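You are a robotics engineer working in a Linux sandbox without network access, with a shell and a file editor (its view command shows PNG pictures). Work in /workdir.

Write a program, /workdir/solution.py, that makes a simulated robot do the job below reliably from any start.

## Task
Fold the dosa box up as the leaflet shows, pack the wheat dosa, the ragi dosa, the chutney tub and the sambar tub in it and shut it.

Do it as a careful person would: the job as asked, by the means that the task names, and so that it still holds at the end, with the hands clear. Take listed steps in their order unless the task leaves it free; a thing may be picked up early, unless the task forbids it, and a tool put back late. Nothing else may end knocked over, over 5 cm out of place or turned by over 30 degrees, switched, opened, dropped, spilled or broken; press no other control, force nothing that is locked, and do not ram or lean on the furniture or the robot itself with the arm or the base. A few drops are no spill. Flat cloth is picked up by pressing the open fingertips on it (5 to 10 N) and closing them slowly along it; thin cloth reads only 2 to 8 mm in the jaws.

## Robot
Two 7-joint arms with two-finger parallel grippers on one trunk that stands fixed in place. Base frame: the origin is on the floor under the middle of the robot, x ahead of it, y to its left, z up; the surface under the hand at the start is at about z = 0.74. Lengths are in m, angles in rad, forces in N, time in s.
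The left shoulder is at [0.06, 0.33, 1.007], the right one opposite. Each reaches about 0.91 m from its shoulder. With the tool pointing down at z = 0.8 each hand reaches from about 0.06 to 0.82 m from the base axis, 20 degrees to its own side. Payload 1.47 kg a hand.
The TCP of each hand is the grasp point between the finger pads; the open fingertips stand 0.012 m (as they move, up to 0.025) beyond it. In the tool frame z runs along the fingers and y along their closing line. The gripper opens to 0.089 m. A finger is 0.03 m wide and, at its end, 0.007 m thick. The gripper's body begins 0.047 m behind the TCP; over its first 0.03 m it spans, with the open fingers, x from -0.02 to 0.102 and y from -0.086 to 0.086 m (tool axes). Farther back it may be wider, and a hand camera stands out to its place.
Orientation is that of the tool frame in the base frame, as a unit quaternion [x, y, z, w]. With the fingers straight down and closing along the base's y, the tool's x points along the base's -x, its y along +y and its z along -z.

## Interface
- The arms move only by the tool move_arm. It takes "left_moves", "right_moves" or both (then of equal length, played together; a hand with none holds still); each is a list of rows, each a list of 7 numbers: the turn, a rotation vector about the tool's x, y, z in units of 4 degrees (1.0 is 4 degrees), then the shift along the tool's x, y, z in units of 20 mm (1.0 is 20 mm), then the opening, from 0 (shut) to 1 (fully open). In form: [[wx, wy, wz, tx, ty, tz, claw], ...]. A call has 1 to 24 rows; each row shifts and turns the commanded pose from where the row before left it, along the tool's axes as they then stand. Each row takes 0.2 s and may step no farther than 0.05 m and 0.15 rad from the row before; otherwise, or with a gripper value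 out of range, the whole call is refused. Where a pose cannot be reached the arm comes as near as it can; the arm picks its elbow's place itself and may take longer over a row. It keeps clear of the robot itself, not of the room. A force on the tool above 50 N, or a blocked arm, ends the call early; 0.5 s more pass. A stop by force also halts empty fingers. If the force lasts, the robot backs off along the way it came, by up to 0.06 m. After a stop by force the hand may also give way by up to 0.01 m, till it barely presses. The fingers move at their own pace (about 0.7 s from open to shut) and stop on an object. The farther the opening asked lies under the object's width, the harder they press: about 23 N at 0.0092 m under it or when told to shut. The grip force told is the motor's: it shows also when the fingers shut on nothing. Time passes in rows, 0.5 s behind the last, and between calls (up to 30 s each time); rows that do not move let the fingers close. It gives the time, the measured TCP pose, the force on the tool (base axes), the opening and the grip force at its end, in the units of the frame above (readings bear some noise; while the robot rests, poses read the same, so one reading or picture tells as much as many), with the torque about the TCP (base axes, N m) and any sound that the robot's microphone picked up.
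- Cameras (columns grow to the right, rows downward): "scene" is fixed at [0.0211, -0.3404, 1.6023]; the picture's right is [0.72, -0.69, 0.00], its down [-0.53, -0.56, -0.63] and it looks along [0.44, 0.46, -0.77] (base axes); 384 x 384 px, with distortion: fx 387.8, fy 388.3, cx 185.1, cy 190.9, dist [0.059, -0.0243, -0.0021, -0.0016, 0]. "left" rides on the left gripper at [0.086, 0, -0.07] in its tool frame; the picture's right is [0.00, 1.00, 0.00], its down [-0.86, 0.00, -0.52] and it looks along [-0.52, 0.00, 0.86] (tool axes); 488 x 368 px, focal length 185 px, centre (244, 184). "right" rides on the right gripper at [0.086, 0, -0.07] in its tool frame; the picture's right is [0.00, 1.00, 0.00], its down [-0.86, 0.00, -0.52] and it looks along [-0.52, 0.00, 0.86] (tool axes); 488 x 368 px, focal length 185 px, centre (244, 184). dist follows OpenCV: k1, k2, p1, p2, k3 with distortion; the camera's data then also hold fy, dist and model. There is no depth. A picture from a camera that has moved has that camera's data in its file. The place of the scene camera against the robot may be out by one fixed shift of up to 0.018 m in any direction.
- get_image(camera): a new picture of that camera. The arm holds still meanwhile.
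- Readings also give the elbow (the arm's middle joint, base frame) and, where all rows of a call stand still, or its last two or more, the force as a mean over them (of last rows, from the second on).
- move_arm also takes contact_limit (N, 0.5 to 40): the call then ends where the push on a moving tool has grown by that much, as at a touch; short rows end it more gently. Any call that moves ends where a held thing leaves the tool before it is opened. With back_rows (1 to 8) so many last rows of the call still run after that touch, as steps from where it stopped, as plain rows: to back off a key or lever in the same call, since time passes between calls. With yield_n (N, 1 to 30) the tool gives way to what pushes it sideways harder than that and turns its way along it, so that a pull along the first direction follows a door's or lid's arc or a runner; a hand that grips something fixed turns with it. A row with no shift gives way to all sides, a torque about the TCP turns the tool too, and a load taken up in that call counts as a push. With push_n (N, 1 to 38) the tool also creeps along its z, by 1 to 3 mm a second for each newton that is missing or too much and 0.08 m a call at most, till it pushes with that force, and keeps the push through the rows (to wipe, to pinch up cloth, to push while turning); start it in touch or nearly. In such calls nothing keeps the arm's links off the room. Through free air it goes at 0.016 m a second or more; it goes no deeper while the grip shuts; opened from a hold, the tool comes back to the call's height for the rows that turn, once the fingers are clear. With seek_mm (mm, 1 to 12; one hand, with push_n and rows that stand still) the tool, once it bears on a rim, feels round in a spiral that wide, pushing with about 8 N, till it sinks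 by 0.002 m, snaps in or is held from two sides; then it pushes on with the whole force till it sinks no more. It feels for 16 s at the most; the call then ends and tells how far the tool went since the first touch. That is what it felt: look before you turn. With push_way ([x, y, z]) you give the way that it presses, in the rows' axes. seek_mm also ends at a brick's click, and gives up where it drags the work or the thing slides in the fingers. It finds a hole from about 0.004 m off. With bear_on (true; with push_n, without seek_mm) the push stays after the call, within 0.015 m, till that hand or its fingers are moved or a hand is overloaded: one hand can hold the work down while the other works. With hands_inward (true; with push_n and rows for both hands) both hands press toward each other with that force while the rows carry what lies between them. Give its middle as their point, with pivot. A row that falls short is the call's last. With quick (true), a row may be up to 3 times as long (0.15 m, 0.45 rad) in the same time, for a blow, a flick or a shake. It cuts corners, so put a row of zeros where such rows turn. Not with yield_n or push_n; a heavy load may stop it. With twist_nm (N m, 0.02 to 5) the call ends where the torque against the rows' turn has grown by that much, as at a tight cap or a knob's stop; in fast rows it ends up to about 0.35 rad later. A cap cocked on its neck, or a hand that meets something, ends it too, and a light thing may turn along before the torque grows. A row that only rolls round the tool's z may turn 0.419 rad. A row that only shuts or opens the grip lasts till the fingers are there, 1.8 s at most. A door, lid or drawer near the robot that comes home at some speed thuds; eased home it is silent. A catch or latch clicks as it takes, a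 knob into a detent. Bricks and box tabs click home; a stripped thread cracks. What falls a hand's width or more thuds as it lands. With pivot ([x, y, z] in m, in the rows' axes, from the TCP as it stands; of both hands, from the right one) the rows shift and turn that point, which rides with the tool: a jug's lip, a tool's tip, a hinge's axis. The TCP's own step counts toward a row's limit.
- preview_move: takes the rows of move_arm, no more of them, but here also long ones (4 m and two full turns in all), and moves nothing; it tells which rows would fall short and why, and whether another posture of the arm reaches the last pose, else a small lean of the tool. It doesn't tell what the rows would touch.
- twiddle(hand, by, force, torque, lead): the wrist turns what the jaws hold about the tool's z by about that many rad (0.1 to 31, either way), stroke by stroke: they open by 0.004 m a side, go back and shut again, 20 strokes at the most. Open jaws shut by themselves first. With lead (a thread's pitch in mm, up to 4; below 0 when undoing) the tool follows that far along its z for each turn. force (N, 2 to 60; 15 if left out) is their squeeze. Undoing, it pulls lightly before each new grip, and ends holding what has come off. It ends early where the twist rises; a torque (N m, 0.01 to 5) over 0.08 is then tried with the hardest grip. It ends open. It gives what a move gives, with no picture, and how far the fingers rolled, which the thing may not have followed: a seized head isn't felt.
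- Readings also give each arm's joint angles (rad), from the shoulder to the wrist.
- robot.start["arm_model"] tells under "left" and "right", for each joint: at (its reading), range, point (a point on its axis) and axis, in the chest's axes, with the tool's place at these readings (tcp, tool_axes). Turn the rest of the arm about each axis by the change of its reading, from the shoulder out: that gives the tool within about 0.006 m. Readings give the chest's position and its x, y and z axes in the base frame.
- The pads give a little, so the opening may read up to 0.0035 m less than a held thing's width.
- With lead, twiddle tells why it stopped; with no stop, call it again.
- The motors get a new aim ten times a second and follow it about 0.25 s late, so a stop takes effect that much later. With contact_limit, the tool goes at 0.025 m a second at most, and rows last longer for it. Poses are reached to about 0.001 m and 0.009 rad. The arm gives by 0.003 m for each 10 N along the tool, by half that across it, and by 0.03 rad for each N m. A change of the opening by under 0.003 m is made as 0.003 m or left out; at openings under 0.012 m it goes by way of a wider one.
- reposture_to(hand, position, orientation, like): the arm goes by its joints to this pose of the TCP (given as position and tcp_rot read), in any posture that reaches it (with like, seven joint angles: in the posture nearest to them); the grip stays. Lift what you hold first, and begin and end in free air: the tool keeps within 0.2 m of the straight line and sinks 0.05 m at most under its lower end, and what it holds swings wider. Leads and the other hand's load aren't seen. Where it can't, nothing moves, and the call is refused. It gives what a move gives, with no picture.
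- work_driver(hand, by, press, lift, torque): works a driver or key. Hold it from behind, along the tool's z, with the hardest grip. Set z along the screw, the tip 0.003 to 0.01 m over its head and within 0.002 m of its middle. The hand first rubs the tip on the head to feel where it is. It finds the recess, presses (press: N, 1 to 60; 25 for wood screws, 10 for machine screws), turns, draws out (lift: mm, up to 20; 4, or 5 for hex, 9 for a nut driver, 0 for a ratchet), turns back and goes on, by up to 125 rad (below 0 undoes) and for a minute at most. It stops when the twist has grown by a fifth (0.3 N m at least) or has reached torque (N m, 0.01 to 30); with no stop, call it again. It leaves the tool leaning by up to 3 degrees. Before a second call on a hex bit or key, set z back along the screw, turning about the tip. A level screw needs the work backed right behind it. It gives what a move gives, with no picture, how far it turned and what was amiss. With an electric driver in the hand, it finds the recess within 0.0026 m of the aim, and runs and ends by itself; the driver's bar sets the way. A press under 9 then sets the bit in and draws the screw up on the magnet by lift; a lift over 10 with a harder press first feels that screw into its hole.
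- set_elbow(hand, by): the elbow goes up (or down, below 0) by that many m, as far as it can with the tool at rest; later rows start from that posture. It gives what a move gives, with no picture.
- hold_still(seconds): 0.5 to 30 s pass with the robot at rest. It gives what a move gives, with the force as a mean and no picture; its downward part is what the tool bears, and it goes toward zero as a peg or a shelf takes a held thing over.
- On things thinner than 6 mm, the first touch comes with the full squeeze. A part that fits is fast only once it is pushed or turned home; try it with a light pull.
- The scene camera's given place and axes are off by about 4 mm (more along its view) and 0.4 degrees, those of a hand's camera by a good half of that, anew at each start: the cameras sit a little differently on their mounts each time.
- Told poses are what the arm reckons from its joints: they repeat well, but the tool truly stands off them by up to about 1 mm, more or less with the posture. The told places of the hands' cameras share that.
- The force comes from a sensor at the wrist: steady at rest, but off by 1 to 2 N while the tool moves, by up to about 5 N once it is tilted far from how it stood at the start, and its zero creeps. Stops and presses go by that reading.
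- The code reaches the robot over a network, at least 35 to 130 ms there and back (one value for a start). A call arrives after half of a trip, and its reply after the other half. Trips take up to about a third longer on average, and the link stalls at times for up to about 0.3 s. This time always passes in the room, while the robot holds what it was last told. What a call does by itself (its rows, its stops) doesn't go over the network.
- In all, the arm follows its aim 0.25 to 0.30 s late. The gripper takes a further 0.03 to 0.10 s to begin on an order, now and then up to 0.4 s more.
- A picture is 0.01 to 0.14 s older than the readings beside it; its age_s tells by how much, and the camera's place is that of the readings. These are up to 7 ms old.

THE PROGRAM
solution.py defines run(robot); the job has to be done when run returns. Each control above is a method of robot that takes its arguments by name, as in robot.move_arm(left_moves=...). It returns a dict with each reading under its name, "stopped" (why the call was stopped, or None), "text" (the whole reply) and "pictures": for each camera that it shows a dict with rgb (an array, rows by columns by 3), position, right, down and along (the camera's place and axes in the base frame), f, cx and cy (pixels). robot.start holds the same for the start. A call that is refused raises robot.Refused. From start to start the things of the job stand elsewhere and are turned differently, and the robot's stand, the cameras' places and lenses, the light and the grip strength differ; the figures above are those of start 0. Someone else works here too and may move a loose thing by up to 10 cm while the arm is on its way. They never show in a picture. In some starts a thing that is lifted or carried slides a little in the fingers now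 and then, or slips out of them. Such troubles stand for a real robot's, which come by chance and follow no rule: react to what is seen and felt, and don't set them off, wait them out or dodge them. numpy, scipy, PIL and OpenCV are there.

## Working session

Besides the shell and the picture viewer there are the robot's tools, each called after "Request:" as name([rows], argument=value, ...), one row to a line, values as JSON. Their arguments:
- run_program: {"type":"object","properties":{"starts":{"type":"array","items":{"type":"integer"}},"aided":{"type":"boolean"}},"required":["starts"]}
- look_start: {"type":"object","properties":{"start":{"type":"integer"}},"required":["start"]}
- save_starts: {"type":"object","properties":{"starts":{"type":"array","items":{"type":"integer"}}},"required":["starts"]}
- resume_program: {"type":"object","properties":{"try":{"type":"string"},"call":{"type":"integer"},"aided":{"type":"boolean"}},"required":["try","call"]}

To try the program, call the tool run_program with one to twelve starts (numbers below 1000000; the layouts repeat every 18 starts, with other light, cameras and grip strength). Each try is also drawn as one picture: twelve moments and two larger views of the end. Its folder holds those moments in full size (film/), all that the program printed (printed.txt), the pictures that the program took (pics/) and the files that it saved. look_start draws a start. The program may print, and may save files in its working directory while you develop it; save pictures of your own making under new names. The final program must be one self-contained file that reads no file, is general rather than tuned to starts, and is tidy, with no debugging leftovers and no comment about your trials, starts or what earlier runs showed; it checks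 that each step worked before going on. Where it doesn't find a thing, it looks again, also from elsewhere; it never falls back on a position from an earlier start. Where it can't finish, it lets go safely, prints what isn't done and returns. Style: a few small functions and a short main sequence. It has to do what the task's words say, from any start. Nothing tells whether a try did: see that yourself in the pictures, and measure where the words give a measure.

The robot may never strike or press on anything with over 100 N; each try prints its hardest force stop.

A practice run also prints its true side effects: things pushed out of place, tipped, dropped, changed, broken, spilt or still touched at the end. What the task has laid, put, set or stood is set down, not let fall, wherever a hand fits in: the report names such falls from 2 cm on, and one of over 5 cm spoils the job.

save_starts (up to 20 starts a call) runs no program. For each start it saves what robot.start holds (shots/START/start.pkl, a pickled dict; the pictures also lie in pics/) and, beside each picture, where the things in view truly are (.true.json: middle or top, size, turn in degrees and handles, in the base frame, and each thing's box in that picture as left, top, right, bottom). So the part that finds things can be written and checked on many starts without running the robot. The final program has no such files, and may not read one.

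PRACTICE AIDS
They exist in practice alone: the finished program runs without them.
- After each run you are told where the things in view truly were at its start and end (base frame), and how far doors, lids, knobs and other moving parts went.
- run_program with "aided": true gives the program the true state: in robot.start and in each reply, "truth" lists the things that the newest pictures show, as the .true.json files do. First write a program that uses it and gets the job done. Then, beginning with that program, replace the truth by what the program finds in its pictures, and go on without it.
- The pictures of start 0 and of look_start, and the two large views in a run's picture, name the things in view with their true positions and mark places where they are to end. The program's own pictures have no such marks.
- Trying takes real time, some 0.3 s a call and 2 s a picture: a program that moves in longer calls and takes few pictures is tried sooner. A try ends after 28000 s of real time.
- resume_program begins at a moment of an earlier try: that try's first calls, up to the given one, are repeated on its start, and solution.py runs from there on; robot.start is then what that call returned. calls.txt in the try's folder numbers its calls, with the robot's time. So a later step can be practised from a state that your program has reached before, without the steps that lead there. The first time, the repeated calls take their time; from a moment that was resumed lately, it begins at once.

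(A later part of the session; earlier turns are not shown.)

```bash
cd /workdir && sed -n 1,345p solution.py
```

```text
"""Fold the dosa box as its leaflet shows, pack the two dosas and the two tubs, and shut it.

Box axes: u runs from the front wall toward the lid, v to its left, z up from the table.
Lengths are in metres; angles are in degrees, except those of the joints.
"""
import re
from collections import namedtuple
from contextlib import suppress
from itertools import product

import cv2
import numpy as np
from scipy.ndimage import distance_transform_edt, map_coordinates
from scipy.optimize import least_squares
from scipy.spatial.transform import Rotation as Rot

TABLE, CARD, BOARD, FULL = 0.7403, 0.003, 0.01, 0.089
X, Y, Z = np.eye(3)
LEVEL = X + Y

Pose = namedtuple("Pose", "p R w", defaults=(None, None, None))  # TCP, tool axes, opening
STAY = Pose()


class Trouble(Exception):
    """A step did not go as it should."""


# ---------------------------------------------------------------- geometry

def unit(v):
    return v / np.maximum(np.linalg.norm(v, axis=-1, keepdims=True), 1e-12)


def sin(deg):
    return np.sin(np.radians(deg))


def cos(deg):
    return np.cos(np.radians(deg))


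def heading(deg):
    return np.array([cos(deg), sin(deg), 0.0])


def rot(axis, deg):
    x, y, z = axis
    K = np.array([[0, -z, y], [z, 0, -x], [-y, x, 0]])
    return np.eye(3) + np.multiply.outer(sin(deg), K) + np.multiply.outer(1 - cos(deg), K @ K)


def attitude(camera, lean_to=0.0, lean=0.0):
    """Fingers down, the camera's side toward one heading, the wrist leaning toward another."""
    return rot(heading(lean_to + 90), lean) @ rot(Z, camera) @ rot(X, 180)


def tip(w):
    """How far the fingertips stand beyond the TCP at this opening."""
    return np.sqrt(0.055 ** 2 - (w / 2 - 0.0089) ** 2) - 0.03004


def tips_at(point, R, w, x=0.0, y=0.0):
    """The pose that puts a spot (x, y) of the fingertips' plane on a point."""
    return Pose(point - R @ [x, y, tip(w)], R, w)


def gap(a, b):
    """The least room between two sets of balls (x, y, z, radius)."""
    apart = np.linalg.norm(a[..., :, None, :3] - b[..., None, :, :3], axis=-1)
    return (apart - a[..., :, None, 3] - b[..., None, :, 3]).min(axis=(-1, -2))


# ---------------------------------------------------------------- the arms

class Chain:
    """An arm's geometry; all methods take many postures at once."""

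    HAND = np.array([(0, 0, 0, 0.035), (0, 0.035, -0.06, 0.04), (0, -0.035, -0.06, 0.04),
                     (0, 0, -0.115, 0.06), (0.08, 0, -0.08, 0.04), (0.045, 0, -0.13, 0.035),
                     (0, 0, -0.2, 0.058)])
    LINKS = ((0, 3, 0.065, 4), (3, 4, 0.06, 7), (4, 6, 0.06, 2))

    def __init__(self, start, side):
        model, chest = start["arm_model"][side], np.array(start["chest axes"])
        points = np.array(model["point"] + [model["tcp"]]) @ chest + start["chest position"]
        self.shoulder, self.links = points[0], np.diff(points, axis=0)
        self.axes = unit(np.array(model["axis"]) @ chest)
        self.tool = (np.array(model["tool_axes"]) @ chest).T
        self.at, self.range = np.array(model["at"]), np.array(model["range"])
        self.span = np.linalg.norm(np.diff(points[[0, 3, 4]], axis=0), axis=1).sum()

    def forward(self, q):
        """The joints' places with the TCP as the last, the joints' axes and the tool's axes."""
        R = np.tile(np.eye(3), (len(q), 1, 1))
        points, axes = [R[:, 0] * 0 + self.shoulder], []
        for axis, link, angle in zip(self.axes, self.links, np.degrees(q - self.at).T):
            axes.append(R @ axis)
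            R = R @ rot(axis, angle)
            points.append(points[-1] + R @ link)
        return np.stack(points, 1), np.stack(axes, 1), R @ self.tool

    def solve(self, p, R):
        """Postures with the elbow on top, and how far each is from the arm's limits."""
        sense, moved = np.sign(self.axes[0, 2]), [0, 1, 3, 4, 5, 6]
        bearing = np.arctan2(*(p - self.shoulder).T[1::-1])
        q = np.tile([0, 0.3, 0, 1.5, 0, 1.2, 0], (len(p), 1))
        q[:, 0], q[:, 6] = sense * bearing, sense * (bearing - np.arctan2(R[:, 1, 0], R[:, 0, 0]))
        for _ in range(10):
            points, axes, tool = self.forward(q)
            miss = np.c_[p - points[:, 7], 0.15 * np.cross(tool, R, axis=1).sum(2)]
            J = np.concatenate([np.cross(axes, points[:, 7:] - points[:, :7]), 0.3 * axes], 2)[:, moved]
            change = np.linalg.solve(J @ J.transpose(0, 2, 1) + 2e-4 * np.eye(6), J @ miss[..., None])[..., 0]
            q[:, moved] += change / np.maximum(1, np.abs(change).max(1, keepdims=True) / 0.5)
            q[:, 3] = np.clip(q[:, 3], 0.5, 3.1)
        q = (q + np.pi) % (2 * np.pi) - np.pi
        angles = np.c_[q - self.range[:, 0], self.range[:, 1] - q, q[:, 5] - 0.2].min(1)
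        stretch = self.span - 0.015 - np.linalg.norm(points[:, 4] - self.shoulder, axis=1)
        return q, np.minimum(0.15 * angles - 0.01, stretch) - 10 * np.linalg.norm(miss, axis=1)

    def balls(self, q):
        """Balls (x, y, z, radius) that cover the hand and the arm, the fingers first."""
        points, _, tool = self.forward(q)
        parts = [(points[:, 7] + tool @ ball[:3], ball[3]) for ball in self.HAND]
        parts += [(points[:, a] + t * (points[:, b] - points[:, a]), radius)
                  for a, b, radius, n in self.LINKS for t in np.linspace(0, 1, n)]
        parts += [(points[:, 0] - down * Z, 0.07) for down in (0.1, 0.2)]
        return np.stack([np.c_[p, np.full(len(q), radius)] for p, radius in parts], 1)


def rows_of(start, way, step):
    """The poses, one for each row, that lead through these waypoints."""
    poses = [start]
    for goal in way:
        now = poses[-1]
        goal = Pose(*(a if b is None else b for a, b in zip(now, goal)))
        turn = Rot.from_matrix(now.R.T @ goal.R).as_rotvec()
        n = max(1, int(np.ceil(max(np.linalg.norm(goal.p - now.p) / step, np.linalg.norm(turn) / 0.14) - 1e-6)))
        poses += [Pose(now.p + t * (goal.p - now.p), now.R @ Rot.from_rotvec(t * turn).as_matrix(),
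                       now.w + t * (goal.w - now.w)) for t in np.arange(1, n + 1) / n]
    return poses[1:]


def row(a, b):
    turn = Rot.from_matrix(a.R.T @ b.R).as_rotvec(degrees=True)
    return np.r_[turn / 4, a.R.T @ (b.p - a.p) / 0.02, np.clip(b.w / FULL, 0, 1)].tolist()


class Arm:
    """One arm with its hand. Both arms share one dict of the newest readings."""

    def __init__(self, robot, readings, side):
        self.robot, self.readings, self.side = robot, readings, side
        self.chain = Chain(robot.start, side)
        self.aim = self.pose()
        self.give, self.slips, self.bumps = None, 0, []
        self.mount, self.white = np.zeros(6), None
        self.other = None

    def read(self, name):
        return np.array(self.readings[f"{self.side}_{name}"], float)

    def pose(self):
        return Pose(self.read("position"), Rot.from_quat(self.read("tcp_rot")).as_matrix(),
                    float(self.read("grip_width")))

    def force(self):
        return self.read("ft_force")

    def balls(self):
        return self.chain.balls(self.read("joint angles")[None])[0]

    def call(self, control, **arguments):
        try:
            reply = getattr(self.robot, control)(**arguments)
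        except self.robot.Refused as refusal:
            raise Trouble(f"the robot refused a call ({refusal})") from refusal
        clicks = "".join(re.findall(r"heard:.*", reply["text"])).count("click")
        self.readings.update(reply, clicks=self.readings.get("clicks", 0) + clicks)
        return self.readings

    def wait(self, seconds):
        self.call("hold_still", seconds=seconds)

    def sync(self):
        self.aim = self.pose()._replace(w=self.aim.w)

    def run(self, *way, step=0.04, carrying=False, **options):
        """Move through the waypoints; gives the reason if the move ended early."""
        poses = rows_of(self.aim, way, step)
        while poses:
            part = poses[:24]
            rows = [row(a, b) for a, b in zip([self.aim] + part, part)]
            reply = self.call("move_arm", **{self.side + "_moves": rows}, **options)
            self.aim = part[-1]
            why = reply["stopped"] or ("a row fell short" if "short" in reply["text"] else None)
            if why:
                self.sync()
                self.slips += "left the tool" in why
                if carrying or "left the tool" not in why:
                    return why
                done = max(int(re.search(r"row (\d+)", why).group(1)) - 1, 0)
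                poses = rows_of(self.aim, poses[done:], step * 1.01)
            else:
                poses = poses[24:]
        return None

    def go(self, *way, **options):
        """Move through the waypoints, all of them."""
        why = self.run(*way, **options)
        if why:
            raise Trouble(f"the {self.side} hand was held up: {why}")

    def reposture(self, q):
        if np.abs(q - self.read("joint angles")).max() > 0.03:
            points, _, tool = self.chain.forward(q[None])
            self.call("reposture_to", hand=self.side, position=points[0, 7].tolist(),
                      orientation=Rot.from_matrix(tool[0]).as_quat().tolist(), like=q.tolist())
            self.sync()

    def by(self, *shifts, **options):
        self.go(*[Pose(self.aim.p + shift) for shift in shifts], **options)

    def bear(self, against):
        """Press the card onto the table and keep pressing, braced against a push on it."""
        p, R, _ = self.aim
        slant = (0.42 * unit((self.chain.shoulder - p) * LEVEL) - 0.2 * R[:, 2]) * LEVEL - Z
        self.give = -0.011 * slant
        self.go(*[STAY] * 8, push_n=33 / np.linalg.norm(slant), push_way=list(R.T @ unit(slant)), bear_on=True)
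        for _ in range(3):
            off = (self.force() - against) * LEVEL
            if np.linalg.norm(off) < 2.5 and self.force()[2] > 25:
                break
            self.give -= 0.0004 * off
            self.go(Pose(self.aim.p + 0.0004 * off), STAY, STAY, push_n=33, push_way=list(R.T @ -Z), bear_on=True)

    def unbear(self):
        """Ease off the way the arm has given, so that the card stays where it is."""
        if self.give is not None:
            give, self.give = self.give, None
            self.sync()
            self.by(give / 2, give, give + 0.004 * Z, give + 0.05 * Z, step=0.02)
            self.sync()


# ---------------------------------------------------------------- the box

Panel = namedtuple("Panel", "parent hinge out outline")  # as it lies in the flat blank
SIDE, END, WALL = 0.1015, 0.0865, 0.048  # the base's half width and half length, the walls' height
HALVES = {"left": 1, "right": -1}


def mirrored(*corners):
    return [*corners, *[(u, -v) for u, v in corners[::-1]]]


PANELS = {
    "base": Panel(None, (END, 0), 180, mirrored((-END, SIDE), (END, SIDE))),
    "front wall": Panel("base", (-END, 0), 180, mirrored((-0.1345, SIDE), (-END, SIDE))),
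    "wall top": Panel("front wall", (-0.1345, 0), 180, mirrored((-0.1415, 0.0985), (-0.1345, 0.0985))),
    "inner wall": Panel("wall top", (-0.1415, 0), 180, mirrored(
        (-0.1877, 0.039), (-0.1905, 0.04), (-0.1905, 0.072), (-0.1877, 0.073), (-0.1877, 0.0962), (-0.1415, 0.0985))),
    "back wall": Panel("base", (END, 0), 0, mirrored((END, SIDE), (0.1345, SIDE))),
    "lid": Panel("back wall", (0.1345, 0), 0, mirrored((0.1345, 0.0965), (0.297, 0.0965))),
    "flap": Panel("lid", (0.297, 0), 0, mirrored((0.297, 0.0925), (0.3375, 0.0805))),
}
for half, g in HALVES.items():
    for name, parent, hinge, out, outline in (
            ("side", "base", (0, SIDE), 90, ((-0.0835, SIDE), (0.083, SIDE), (0.083, 0.15), (-0.0835, 0.15))),
            ("front ear", half + " side", (-0.0835, 0), 180,
             ((-0.0835, 0.105), (-0.1425, 0.105), (-0.1425, 0.138), (-0.1225, 0.148), (-0.0835, 0.148))),
            ("back ear", half + " side", (0.083, 0), 0,
             ((0.083, 0.105), (0.138, 0.105), (0.138, 0.138), (0.118, 0.148), (0.083, 0.148))),
            ("wing", "lid", (0.2275, 0.0965), 90,
             ((0.14, 0.0965), (0.147, 0.1125), (0.16, 0.125), (0.181, 0.1365), (0.277, 0.1365), (0.292, 0.0965)))):
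        PANELS[f"{half} {name}"] = Panel(parent, (hinge[0], g * hinge[1]), g * out, [(u, g * v) for u, v in outline])


class Box:
    """The box at a place (x, y, yaw) with the angles of its folds; the base's is that of tipping over backward."""

    def __init__(self, place=(0, 0, 0), folds=()):
        self.place, self.folds = np.array(place, float), dict(folds)
        self.o, self.R = np.r_[self.place[:2], TABLE], rot(Z, self.place[2])

    def at(self, u, v, z):
        return self.o + self.R @ [u, v, z]

    def attitude(self, camera, lean_to=0.0, lean=0.0):
        return self.R @ attitude(camera, lean_to, lean)

    def folded(self, folds):
        return Box(self.place, {**self.folds, **dict(folds)})

    def lid_angle(self):
        return self.folds.get("back wall", 0) + self.folds.get("lid", 0)

    def is_shut(self):
        return self.lid_angle() > 150

    def can_slide(self):
        """Whether a side stands up, clear of the lid, by which to take it."""
        return self.lid_angle() < 70 and any(self.folds.get(half + " side", 0) > 70 for half in HALVES)

    def frames(self):
        """For each panel the turn and the shift that take it from the flat blank to where it is."""
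        frames = {None: (self.R, self.o)}
        for name, panel in PANELS.items():
            R, shift = frames[panel.parent]
            turn = rot(heading(panel.out - 90), self.folds[name]) if self.folds.get(name) else np.eye(3)
            hinge = np.r_[panel.hinge, CARD / 2]
            frames[name] = R @ turn, shift + R @ (hinge - turn @ hinge)
        return frames

    def points(self, panels, flat):
        """Where points of the flat blank are, each on the panel of that number."""
        turns, shifts = map(np.array, zip(*list(self.frames().values())[1:]))
        return np.einsum("nij,nj->ni", turns[panels], flat) + shifts[panels]

    def rim(self):
        return self.points(RIM.panel, RIM.point)

    def front_edge(self):
        """Points along the base's front crease, as it lies on the table."""
        return np.array([self.at(-END, v, 0) for v in np.linspace(-SIDE, SIDE, 31)])

    def balls(self):
        return np.c_[self.rim()[::3], np.zeros(len(RIM.panel[::3]))]


def sample_rims():
    """Points round each panel: its number, the point, the rim's direction and whether it is a cut edge."""
    samples = []
    for number, (name, panel) in enumerate(PANELS.items()):
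        corners = np.c_[panel.outline, np.full(len(panel.outline), CARD / 2)]
        creases = [p for other, p in PANELS.items() if other == name != "base" or p.parent == name]
        for a, b in zip(corners, np.roll(corners, -1, 0)):
            cut = all(np.abs(([a, b] - np.r_[p.hinge, 0]) @ heading(p.out)).max() > 0.001 for p in creases)
            n = max(1, round(np.linalg.norm(b - a) / 0.007))
            samples += [(number, a + (k + 0.5) / n * (b - a), unit(b - a), cut) for k in range(n)]
    return namedtuple("Rim", "panel point along cut")(*map(np.array, zip(*samples)))


RIM = sample_rims()
```

```bash
cd /workdir && sed -n 345,890p solution.py
```

```text
# ---------------------------------------------------------------- seeing

TABLE_COLOUR = np.array([0.846, 1, 0.926])  # as against white card


def white_of(rgb):
    """The colour that white card has in this picture, judged by the green table."""
    pixels, white = cv2.blur(rgb, (5, 5))[::3, ::3].reshape(-1, 3), np.ones(3)
    for _ in range(8):
        r, g, b = (pixels / white).T
        table = (g * g > 1.14 * r * b) & (np.abs(np.log(r / b)) < 0.45) & (pixels[:, 1] > 30)
        white = np.median(pixels[table] / pixels[table, 1:2], axis=0) / TABLE_COLOUR
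    return white


class View:
    """A hand camera's picture, split into the colour measures that tell the things apart."""

    def __init__(self, arm):
        picture = arm.call("get_image", camera=arm.side)["pictures"][arm.side]
        self.arm, self.eye = arm, np.array(picture["position"])
        self.axes = np.array([picture[k] for k in ("right", "down", "along")])
        self.f, self.centre = picture["f"], np.array([picture["cx"], picture["cy"]])
        rgb = cv2.GaussianBlur(picture["rgb"].astype(np.float32), (0, 0), 0.7) + 4
        self.shape = rgb.shape[:2]
        if arm.white is None:
            arm.white = white_of(rgb)
        r, g, b = np.moveaxis(rgb / arm.white * arm.white.mean(), 2, 0)
        self.light, self.green, self.brown = g, 2 * g - r - b, r - b
        self.tint, self.warmth = np.log(g * g / r / b), np.log(r / b)
        self.table = ((cv2.blur(self.tint, (3, 3)) > 0.125) & (np.abs(self.warmth) < 0.4)).astype(np.float32)
        p, R, w = arm.pose()
        fingers = np.array([(0, k * y, z, radius) for k in (-1, 1) for y, z, radius in (
            (w / 2 + 0.003, tip(w) - 0.008, 0.018), (w / 2 + 0.007, tip(w) - 0.03, 0.02),
            (w / 2 + 0.012, tip(w) - 0.055, 0.023), (w / 4 + 0.035, -0.05, 0.025))])
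        self.screens = np.r_[np.c_[p + fingers[:, :3] @ R.T, fingers[:, 3]], arm.other.balls()]

    def frame(self):
        """The camera's place and axes, put right by what is known of its mount."""
        axes = Rot.from_rotvec(self.arm.mount[3:]).as_matrix() @ self.axes
        return self.eye + self.arm.mount[:3] @ self.axes, axes

    def pixels(self, points):
        eye, axes = self.frame()
        local = (points - eye) @ axes.T
        return self.f * local[..., :2] / np.maximum(local[..., 2:], 0.01) + self.centre

    def on_plane(self, pixels, z):
        eye, axes = self.frame()
        rays = np.c_[(pixels - self.centre) / self.f, np.ones(len(pixels))] @ axes
        return eye + rays * (z - eye[2]) / np.minimum(rays[:, 2:], -0.05)

    def shows(self, points):
        """Which points lie in the picture, hidden by neither hand."""
        pixels, rays = self.pixels(points), points - self.eye
        inside = np.all((pixels > 3) & (pixels < np.subtract(self.shape[::-1], (4, 55))), axis=1)
        balls = self.screens[:, :3] - self.eye
        nearest = np.clip(rays @ balls.T / np.sum(rays ** 2, 1)[:, None], 0, 1)[..., None] * rays[:, None]
        return inside & np.all(np.linalg.norm(nearest - balls, axis=2) > self.screens[:, 3], axis=1)

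    def shadow(self, box):
        """The pixels that the box covers."""
        mask, frames = np.zeros(self.shape, np.uint8), box.frames()
        for name, panel in PANELS.items():
            R, shift = frames[name]
            corners = np.array([(u, v, z) for u, v in panel.outline for z in (0, CARD)]) @ R.T + shift
            pixels = np.clip(self.pixels(corners), -2e4, 2e4)
            cv2.fillConvexPoly(mask, cv2.convexHull(np.round(pixels * 16).astype(np.int32)), 1, shift=4)
        return mask


def sample(image, pixels, outside=0.0):
    return map_coordinates(image, np.moveaxis(pixels[..., ::-1], -1, 0), order=1, cval=outside)


def rim_in(view, box, chosen):
    """The chosen rim points that show: their numbers, their pixels and the directions across the rim."""
    points = box.rim()[chosen]
    pixels = view.pixels(points)
    along = unit(view.pixels(box.points(RIM.panel, RIM.point + 0.002 * RIM.along)[chosen]) - pixels)
    shown = view.shows(points)
    return np.flatnonzero(chosen)[shown], pixels[shown], along[shown, ::-1] * [1, -1]


def profiles(image, pixels, across, offsets):
    """The image along short lines across a rim."""
    lines = pixels[:, None] + offsets[:, None] * across[:, None]
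    along = across[:, None, ::-1] * [1, -1]
    return np.mean([sample(image, lines + k * along) for k in (-1.5, 0, 1.5)], axis=0)


def outline_marks(view, box, offsets):
    """Rim points that stand against the background, and how well the table begins at each offset from them."""
    numbers, pixels, across = rim_in(view, box, RIM.panel >= 0)
    mask = view.shadow(box).astype(np.float32)
    across = across * np.sign(sample(mask, pixels - 4 * across) - sample(mask, pixels + 4 * across))[:, None]
    faces = np.array([RIM.point[numbers] + k * CARD / 2 * Z for k in (-1, 1)])
    outer = np.argmax([np.sum(view.pixels(box.points(RIM.panel[numbers], f)) * across, 1) for f in faces], axis=0)
    flat = faces[outer, np.arange(len(numbers))]
    pixels = view.pixels(box.points(RIM.panel[numbers], flat))
    keep = sample(mask, pixels + 1.8 * across) < 0.3
    pixels, across = pixels[keep], across[keep]
    rise = profiles(view.green, pixels, across, offsets + 1.2) - profiles(view.green, pixels, across, offsets - 1.2)
    rise *= profiles(view.table, pixels, across, offsets + 3)
    rise *= profiles(view.warmth, pixels, across, offsets - 5) < 0.4
    usual = np.clip(0.075 * profiles(view.light, pixels, across, offsets + 3), 4, 8)
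    return RIM.panel[numbers][keep], flat[keep], pixels, across, rise / usual


def edge_marks(view, box, offsets):
    """Rim points on raised cut edges, and how well the brown flutes show at each offset from them."""
    numbers, pixels, across = rim_in(view, box, RIM.cut & (box.rim()[:, 2] > TABLE + 0.025))
    a, b, c = (profiles(view.brown, pixels, across, offsets + k) for k in (-4, 0, 4))
    return RIM.panel[numbers], RIM.point[numbers], pixels, across, (b - np.maximum(a, c)) / 8


def matches(view, box, reach):
    """The box's rim points that are found within reach: panels, flat points, found pixels and directions."""
    offsets, found = np.arange(-reach, reach + 0.1, 0.25), []
    for marks in (outline_marks, edge_marks):
        panels, flat, pixels, across, strength = marks(view, box, offsets)
        best = np.argmax(strength * (1 - 0.3 * (offsets / reach) ** 2), axis=1)
        good = (strength[np.arange(len(best)), best] > 1) & (np.abs(offsets[best]) < reach)
        found.append([a[good] for a in (panels, flat, pixels + offsets[best, None] * across, across)])
    return [np.concatenate(parts) for parts in zip(*found)]


def fit(views, box, calibrate=False):
    """The box's place and folds, and on request the cameras' mounts, that best explain the pictures."""
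    names = [name for name, angle in box.folds.items() if angle % 90 and name != "base"]
    arms = list({view.arm.side: view.arm for view in views}.values()) if calibrate else []
    guess = np.concatenate([box.place, [box.folds[name] for name in names], np.zeros(6 * len(arms))])
    doubt = np.r_[0.005, 0.005, 2, [2.0] * len(names), [0.002, 0.002, 0.003, 0.004, 0.004, 0.004] * len(arms)]

    def state(x):
        values = guess + x * doubt
        for arm, mount in zip(arms, values[3 + len(names):].reshape(-1, 6)):
            arm.mount = mount
        folds = {**box.folds, **dict(zip(names, values[3:]))}
        if folds.get("base", 0) > 1:
            folds["base"] = folds["back wall"]
        return Box(values[:3], folds)

    def misses(x, found):
        trial = state(x)
        off = np.concatenate([np.sum((view.pixels(trial.points(panels, flat)) - pixels) * across, 1)
                              for view, (panels, flat, pixels, across) in zip(views, found)])
        return np.r_[np.sign(off) * np.sqrt(np.log1p(off ** 2 / loose ** 2)) * loose, x]

    x = np.zeros(len(guess))
    for reach in (12, 6, 3):
        loose = reach / 4
        x = least_squares(misses, x, args=([matches(view, state(x), reach) for view in views],), max_nfev=8).x
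    return state(x)


def agreement(views, box):
    """Of the rim's points that tell for or against the box being there, the share that tells for it."""
    good, bad = 0, 5
    for view in views:
        pixels, across = outline_marks(view, box, np.zeros(1))[2:4]
        solid = sample(view.shadow(box), pixels - 6 * across) > 0
        table_in, table_out = (sample(view.table, pixels + k * across) > 0.5 for k in (-3, 3))
        light_in, light_out = (sample(view.light, pixels + k * across, 1.0) for k in (-3, 3))
        green_in, green_out = (sample(view.green, pixels + k * across) for k in (-3, 3))
        table_in &= green_in > 0.75 * green_out  # a wall in the shade takes on some of the table's green
        flutes = edge_marks(view, box, np.arange(-1, 1.1))[-1]
        good += np.sum(solid & table_out & ~table_in) + np.sum(flutes.max(1, initial=0) > 1.3)
        bad += np.sum(solid & (table_in | ~table_out & (np.abs(light_out / light_in - 1) < 0.1)))
    return good / (good + bad)


def search(views, box, span):
    """The place within span (x, y, yaw) of the box's at which its outline suits the pictures best."""
    inner, outer = [], []
    for view in views:
        mask = view.shadow(box)
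        wide, narrow = cv2.dilate(mask, np.ones((11, 11))), cv2.erode(mask, np.ones((9, 9)))
        for rings, shape in ((inner, narrow), (outer, wide)):
            ring = np.concatenate(cv2.findContours(shape, cv2.RETR_EXTERNAL, cv2.CHAIN_APPROX_NONE)[0])[::8, 0]
            rings.append((view.on_plane(ring, TABLE) - box.o) @ box.R)

    def scores(places):
        total = 0
        for view, *rings in zip(views, inner, outer):
            card = (1 - view.table) * (np.abs(view.warmth) < 0.3) * (view.light > np.median(view.light[view.table > 0]))
            for ring, image in zip(rings, (card, view.table)):
                pixels = view.pixels(placed(places, ring + TABLE * Z))
                total = total + sample(cv2.blur(image.astype(np.float32), (7, 7)), pixels, 0.3).mean(1)
        return total

    coarse = grid(box.place, span, (0.02, 0.02, 8))
    likely = coarse[np.argsort(-scores(coarse))[:12]]
    fine = np.concatenate([grid(place, (0.01, 0.01, 4), (0.005, 0.005, 2)) for place in likely])
    return Box(fine[np.argmax(scores(fine))], box.folds)


def grid(middle, span, step):
    ticks = [np.arange(-round(a / b), round(a / b) + 1) * b for a, b in zip(span, step)]
    return middle + np.array(list(product(*ticks)))


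def placed(places, points):
    """Points that are given for a box at the origin, for the box at each of these places."""
    return points @ rot(Z, places[:, 2]).transpose(0, 2, 1) + (places * LEVEL)[:, None]


def support(view, box):
    """How much of a picture speaks for the box's rims, less what speaks against them."""
    total = -0.02 * np.sum(view.table * view.shadow(box))
    for marks in (outline_marks, edge_marks):
        _, _, pixels, _, strength = marks(view, box, np.arange(-1.5, 1.6))
        crowd = np.maximum(1 - np.linalg.norm(pixels[:, None] - pixels, axis=2) / 7, 0).sum(1)
        total += np.sum((np.clip(strength.max(1, initial=0), 0, 1.5) - 0.4) / crowd)
    return total


def scan(views, box, trials):
    """The box with that set of folds which the pictures support best, and how clearly they do."""
    angles = np.array([list(folds.values()) for folds in trials])
    boxes = [box.folded(zip(trials[0], row + 0.01 * (row != 90))) for row in angles]
    merits = np.array([sum(support(view, trial) for view in views) for trial in boxes])
    surprise = np.abs(angles - [box.folds.get(name, 0) for name in trials[0]]).max(1)
    best = np.argmax(merits - np.minimum(surprise / 10, 2))
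    return boxes[best], merits[best] - merits[np.abs(angles - angles[best]).max(1) > 15].max(initial=-99)


def blobs(mask, least):
    """The outlines of a mask's patches, the largest first."""
    mask = cv2.morphologyEx(mask.astype(np.uint8), cv2.MORPH_OPEN, np.ones((least, least)))
    outlines = cv2.findContours(mask, cv2.RETR_EXTERNAL, cv2.CHAIN_APPROX_NONE)[0]
    return sorted(outlines, key=cv2.contourArea, reverse=True)


class Room:
    """The table from above: how far each spot is from the board, from what stands tall and from any thing."""

    CELL = 0.005
    CELLS = grid(np.array([0.55, 0, TABLE]), (0.55, 0.9, 0), (CELL, CELL, 1)).reshape(221, 361, 3)

    def __init__(self, views, box, earlier=None):
        table, wood, covered = np.zeros((3, *self.CELLS.shape[:2]), bool)
        if earlier:
            wood |= earlier.board < 0  # it stays where the table does not show
        for view in views:
            pixels = view.pixels(self.CELLS)
            shown = view.shows(self.CELLS.reshape(-1, 3)).reshape(table.shape)
            table |= shown & (sample(view.table, pixels) > 0.5)
            wood |= shown & (sample(view.warmth, pixels) > 0.35)
            covered |= sample(cv2.dilate(view.shadow(box), np.ones((9, 9))), pixels) > 0
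        self.front = self.CELLS[np.argmax(cv2.erode(table.astype(np.uint8), np.ones((1, 41))).any(1)), 0, 0]
        beyond = self.CELLS[..., 0] > self.front + 0.01
        patches = blobs(wood & ~table & beyond, 3)
        if not patches:
            raise Trouble("the board is not in view")
        corners = np.round(cv2.boxPoints(cv2.minAreaRect(patches[0]))).astype(np.int32)
        board = cv2.fillConvexPoly(np.zeros(table.shape, np.uint8), corners, 1)
        self.board_middle = self.CELLS[board > 0].mean(0)
        tall = beyond & ~table & ~covered & (cv2.dilate(board, np.ones((7, 7))) == 0)
        tall = cv2.morphologyEx(tall.astype(np.uint8), cv2.MORPH_OPEN, np.ones((5, 5)))
        self.board, self.things = self.field(board), self.field(board | tall)
        _, labels, stats, _ = cv2.connectedComponentsWithStats(tall)
        food = (stats[labels, cv2.CC_STAT_AREA] * self.CELL ** 2 < 0.012) & (self.board < 0.3)
        self.tall = self.field(tall * ~food)

    def field(self, mask):
        return (distance_transform_edt(mask == 0) - distance_transform_edt(mask)) * self.CELL

    def distance(self, field, points):
        return sample(field, ((points - self.CELLS[0, 0]) / self.CELL)[..., 1::-1], outside=0.1)

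    def around(self, balls):
        """The least room between these balls and the leaflet or the walls."""
        return np.min(self.distance(self.tall, balls[..., :3]) - balls[..., 3], axis=-1)

    def ground(self, points):
        """How far these points are from all else that is on the table."""
        return self.distance(self.things, points).min(-1)

    def inboard(self, points):
        """How far these points are from the table's front edge."""
        return points[..., 0].min(-1) - self.front


# A food's colour weighs tint and warmth. Its levels are the least that its rim has under glare, the least
# that its core has and the most that a rim can ask for. The grip is in N; the spot is its place in the tray.
Food = namedtuple("Food", "length width height colour levels grip spot")
FOODS = {
    "wheat dosa": Food(0.128, 0.033, 0.031, (1, 0.5), (0.33, 0.53, 0.62), 2.5, (0.003, 0.055)),
    "ragi dosa": Food(0.128, 0.033, 0.031, (-1, 0.15), (0.04, 0.115, 0.12), 2.5, (0.003, 0.006)),
    "chutney tub": Food(0.051, 0.051, 0.034, (1, -0.4), (0.1, 0.5, 0.8), 6, (0.037, -0.052)),
    "sambar tub": Food(0.051, 0.051, 0.034, (-1.2, 1), (0.42, 0.74, 1.05), 6, (-0.028, -0.052)),
}


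def food_outline(view, food, point, turn):
    """The pixels round a lying roll or a standing tub."""
    a = np.arange(0, 360, 20)
    if food.length > food.width:
        ends = [np.c_[a * 0 + k * food.length, food.width * cos(a), food.height * (1 + sin(a))] / 2 for k in (-1, 1)]
    else:
        rings = (0.42 * food.width, 0), (food.width / 2, food.height)
        ends = [np.c_[r * cos(a), r * sin(a), a * 0 + z] for r, z in rings]
    return cv2.convexHull(view.pixels(point + np.concatenate(ends) @ rot(Z, turn).T).astype(np.float32))


def in_tray(box, point):
    return np.all(np.abs((point - box.o) @ box.R)[:2] < (END, SIDE))


def is_packed(box, food, point, turn):
    askew = abs(sin(turn - box.place[2])) * (food.length - food.width) / 2
    return np.all(np.abs(((point - box.o) @ box.R)[:2] - food.spot) + askew < 0.014)


def explain(view, food, patch, room, box):
    """How well a food would cover this patch of a picture, and where it would then lie."""
    def middle(outline, z):
        flat = view.on_plane(outline[:, 0], z + food.height / 2)[:, :2].astype(np.float32)
        (_, size, turn), m = cv2.minAreaRect(flat), cv2.moments(1000 * flat)
        return np.array([m["m10"], m["m01"], 0]) / max(1000 * m["m00"], 1e-9) + z * Z, turn + 90 * (size[1] > size[0])

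    spot = middle(patch, TABLE)[0][None]
    if min(room.distance(room.tall, spot)[0], room.inboard(spot), 0.6 - np.linalg.norm(spot - box.o)) < 0:
        return 0, None, None
    under = CARD if in_tray(box, spot[0]) else BOARD if room.distance(room.board, spot)[0] < 0 else 0
    seen, turn = middle(patch, TABLE + under)
    point = 2 * seen - middle(food_outline(view, food, seen, turn), seen[2])[0]
    outline = food_outline(view, food, point, turn)
    shared = cv2.intersectConvexConvex(outline, patch)[0]
    return shared / (cv2.contourArea(outline) + cv2.contourArea(patch) - shared), point, turn


def find_food(view, food, room, box):
    """The middle of a food's underside and the heading of its length, or None."""
    colour = cv2.blur((food.colour[0] * view.tint + food.colour[1] * view.warmth) * (view.light > 22), (5, 5))
    faint, core, strong = food.levels
    found = []
    for level in np.linspace(faint, strong, 10):
        for patch in blobs(colour > level, 4)[:8]:
            hull = cv2.convexHull(patch)
            inside = cv2.fillConvexPoly(np.zeros(view.shape, np.uint8), hull, 1) > 0
            whole = np.all((hull > 0) & (hull < np.subtract(view.shape[::-1], 1)))
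            if whole and np.mean(colour[inside] > core) > 0.03:
                overlap, *place = explain(view, food, hull.astype(np.float32), room, box)
                if overlap > 0.7:
                    doubt = np.interp(level, (faint, core), (0.12, 0))
                    found.append((overlap - doubt + 0.2 * is_packed(box, food, *place), place))
    return max(found, key=lambda trial: trial[0], default=(0, None))[1]


# ---------------------------------------------------------------- planning

HOVER, AMPLE = 0.9, 0.015  # the TCP's height between jobs; the margin of reach and room that is enough
PARK = {"left": np.array([0.32, 0.48, 0.97]), "right": np.array([0.40, -0.28, 0.97])}
HERE = np.zeros((1, 3))


def over(pose, height=HOVER):
    return pose._replace(p=np.r_[pose.p[:2], max(pose.p[2], height)])


def parked(arm, up=0.0):
    return Pose(PARK[arm.side] + up * Z, attitude(0), 0.0)


def lookout(arm, x=0.37, y=0.2):
    return Pose(np.array([x, HALVES[arm.side] * y, 1.08]), attitude(180), 0.0)


def margins(room, arm, places, poses):
    """How much reach and room an arm has on its way through poses, for the box at each place; and its balls."""
    poses = [over(poses[0]), *poses, over(poses[-1])][:len(poses) + min(len(poses), 2)]
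    p = placed(places, np.array([pose.p for pose in poses]))
    R = rot(Z, places[:, 2])[:, None] @ np.array([pose.R for pose in poses])
    q, limits = arm.chain.solve(p.reshape(-1, 3), R.reshape(-1, 3, 3))
    balls = arm.chain.balls(q).reshape(len(places), -1, 4)
    leaps = np.abs(np.diff(q.reshape(len(places), -1, 7), axis=1)).max((1, 2))
    aloof = gap(balls, np.array([[*arm.other.chain.shoulder, 0.175]]))  # from the other arm's bulky shoulder
    margin = np.min([limits.reshape(len(places), -1).min(1), room.around(balls) + 0.01, aloof], 0) - (leaps > 2.5)
    tips = [p + R @ [x, y * (w / 2 + 0.012), tip(w)] for p, R, w in poses for x in (-0.015, 0.015) for y in (-1, 1)]
    for height, clearance in ((0.012, room.ground), (0.006, room.inboard)):
        low = np.array([point for point in tips if point[2] < TABLE + height])
        if len(low):
            margin = np.minimum(margin, clearance(placed(places, low)))
    return margin, balls


def aids(cell, move, box, places, arm):
    """Each aid that the other arm may give, or its rest, with its margins and its balls for the box at each place."""
    if not move.helps:
        balls = arm.chain.balls(posture(arm, parked(arm))[None])
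        return [(None, np.full(len(places), np.inf), balls.repeat(len(places), 0))]
    found = []
    for aid in [aid for aid in move.helps if move.admits(box, aid)]:
        margin, balls = margins(cell.room, arm, places, move.helping(box, aid))
        spare = move.firm - np.linalg.norm((balls[:, 0, :3] - arm.chain.shoulder) * LEVEL, axis=1)
        found.append((aid, move.rate(np.minimum(margin, spare), arm, aid), balls))
    return found


def assess(cell, move, box, places):
    """For the box at each place the best margin of a move, and its working arm, its way and the other hand's aid."""
    best, choices = np.full(len(places), -0.03), [(None, None, None)] * len(places)
    for arm in [arm for arm in cell.arms if arm.side in move.hands]:
        helps = None
        for how in move.ways:
            margin, balls = margins(cell.room, arm, places, move.poses(box, how))
            margin = move.rate(np.minimum(margin, move.leeway(cell.room, box, places, how)), arm, how)
            if helps is None and np.any(margin > best):
                helps = aids(cell, move, box, places, arm.other)
            for aid, its_margin, its_balls in helps or []:
                both = np.minimum(margin, its_margin)
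                for k in np.flatnonzero(both > best):
                    room = min(both[k], gap(balls[k], its_balls[k]) + 0.015)
                    if room > best[k]:
                        best[k], choices[k] = room, (arm, how, aid)
    failures = sum(apart(box.place + places, attempt[-1]) < 0.025 for attempt in move.tried)
    return np.where(failures > 1, np.minimum(best, 0), best), choices


def choose(cell, move):
    """The best way to make a move with the box where it is: its margin, arm, way and aid."""
    best, choices = assess(cell, move, cell.box, HERE)
    return best[0], *choices[0]


def room_at(cell, places):
    """How much room the box has at each place, also with its tray let down; below zero if it cannot slide there."""
    now, box = cell.box.place, Box(folds=cell.box.folds)
    rim = np.r_[box.rim(), box.front_edge()]
    rim = rim[distance_to_hull(rim) < 0.012][::2]
    here, there = cell.room.ground(placed(now[None], rim)), cell.room.ground(placed(places, rim))
    room = np.minimum(there, cell.room.inboard(placed(places, np.array([0 * X, 0.2 * X]))) - 0.06)
    for t in np.linspace(0, 1, 25)[1:-1]:
        free = np.flatnonzero(room > 0)
        passing = cell.room.ground(placed(now + t * (places[free] - now), rim))
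        room[free[passing < np.minimum(np.minimum(here, there[free]), 0.012) - 0.004]] = -1
    return room


def distance_to_hull(points):
    hull = cv2.convexHull(points[:, :2].astype(np.float32))
    return np.array([cv2.pointPolygonTest(hull, (x, y), True) for x, y, _ in points])


def best_place(cell, moves, places, known):
    """Of these places the one that best unites room for the moves with a short slide; and its merit."""
    box, room, cost = Box(folds=cell.box.folds), room_at(cell, places), 0.02 * apart(places, cell.box.place)
    merit, order = np.full(len(places), -0.02), np.argsort(cost)
    for some in np.array_split(order[room[order] > 0], np.sum(room > 0) // 60 + 1):
        margin = np.minimum(room[some], AMPLE)
        for move in moves:
            alive = margin - cost[some] > merit.max()
            some, margin = some[alive], margin[alive]
            new = [k for k in some if (move, *places[k]) not in known]
            if new:
                known.update(zip([(move, *places[k]) for k in new], assess(cell, move, box, places[new])[0]))
            margin = np.minimum(margin, [known[(move, *places[k])] for k in some])
        merit[some] = margin - cost[some]
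    return places[np.argmax(merit)], merit.max()


def place_for(cell, moves):
    """The nearest place at which the box can have these moves made, or as many of the first ones as can be."""
    step, known = np.array([0.03, 0.03, 12]), {}
    for count in range(len(moves), 0, -1):
        place, merit = best_place(cell, moves[:count], grid(cell.box.place, (0.24, 0.24, 108), step), known)
        for finer in (2, 4) if merit > -0.02 else ():
            place, merit = best_place(cell, moves[:count], grid(place, step / finer, step / finer), known)
        if merit > (0.002 if count > 1 else -0.015):
            return place
    raise Trouble("there is no room on the table to work on the box")


def apart(places, place):
    return np.linalg.norm((places - place) * [1, 1, 0.003], axis=-1)


def is_free(cell, arm, postures, others, least):
    """Whether the arm keeps as clear on its way through these postures as it is at their ends."""
    legs = [np.linspace(a, b, 3 + int(np.abs(b - a).max() / 0.1)) for a, b in zip(postures, postures[1:])]
    balls = arm.chain.balls(np.concatenate(legs))
    room = [gap(balls, others), np.min(balls[:, :7, 2] - balls[:, :7, 3], axis=1) - TABLE - 0.05]
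    if cell.room:
        room += [gap(balls, cell.box.balls()), cell.room.around(balls)]
    return room[0][-1] > least and all(r.min() > min(r[0], r[-1], 0.02) - 0.008 for r in room)


def posture(arm, pose):
    return arm.chain.solve(pose.p[None], pose.R[None])[0][0]


def route(cell, arm, now, goal, least):
    """Postures that lead an arm from where it now is to a goal, straight or drawn in toward its shoulder; or None."""
    start, ways = now[arm], [[goal]]
    for pose in (parked(arm), parked(arm, 0.1), lookout(arm)):
        rest = posture(arm, pose)
        for turns in ((start[0], goal[0]), (rest[0], rest[0])):
            early, late = (np.r_[turn, rest[1:6], q[6]] for turn, q in zip(turns, (start, goal)))
            ways += [[early, goal], [late, goal], [early, late, goal]]
    others = arm.other.chain.balls(now[arm.other][None])[0]
    return next((way for way in ways if is_free(cell, arm, [start, *way], others, least)), None)


def routes(cell, goals):
    """The steps (arm, posture) that bring the arms to these postures past each other."""
    start = {arm: arm.read("joint angles") for arm in cell.arms}
    final = gap(*[arm.chain.balls(q[None])[0] for arm, q in {**start, **goals}.items()])
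    aside = [(arm, np.r_[posture(arm, parked(arm))[:6], start[arm][6]]) for arm in goals]
    openings = [], *[[step] for step in aside], aside
    for least, first, order in product((min(final, 0.02) - 0.005, -0.02), openings, (1, -1)):
        now, steps = dict(start), []
        for arm, goal in first + list(goals.items())[::order]:
            way = route(cell, arm, now, goal, least)
            if way is None:
                break
            steps += [(arm, q) for q in way]
            now[arm] = goal
        else:
            return steps
    raise Trouble("the arms find no free way")


def travel(cell, goals):
    """Bring hands over their poses, high enough to clear the box."""
    height = max(HOVER, cell.box.rim()[:, 2].max() + 0.05)
    for left in (2, 1, 0):
        try:
            for arm in goals:
                if arm.aim.p[2] < height - 0.005:
                    arm.go(over(arm.aim, height))
            for arm, q in routes(cell, {arm: posture(arm, over(pose, height)) for arm, pose in goals.items()}):
                arm.reposture(q)
            break
        except Trouble:
            if not left:
                raise
            for arm in cell.arms:
                upright = attitude(np.degrees(np.arctan2(arm.aim.R[1, 0], arm.aim.R[0, 0])))
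                arm.run(Pose(R=upright), Pose(arm.aim.p + 0.06 * unit(parked(arm, 0.1).p - arm.aim.p)))
    for arm, pose in goals.items():
        if abs(arm.aim.w - pose.w) > 0.002:
            arm.go(Pose(w=pose.w))
```

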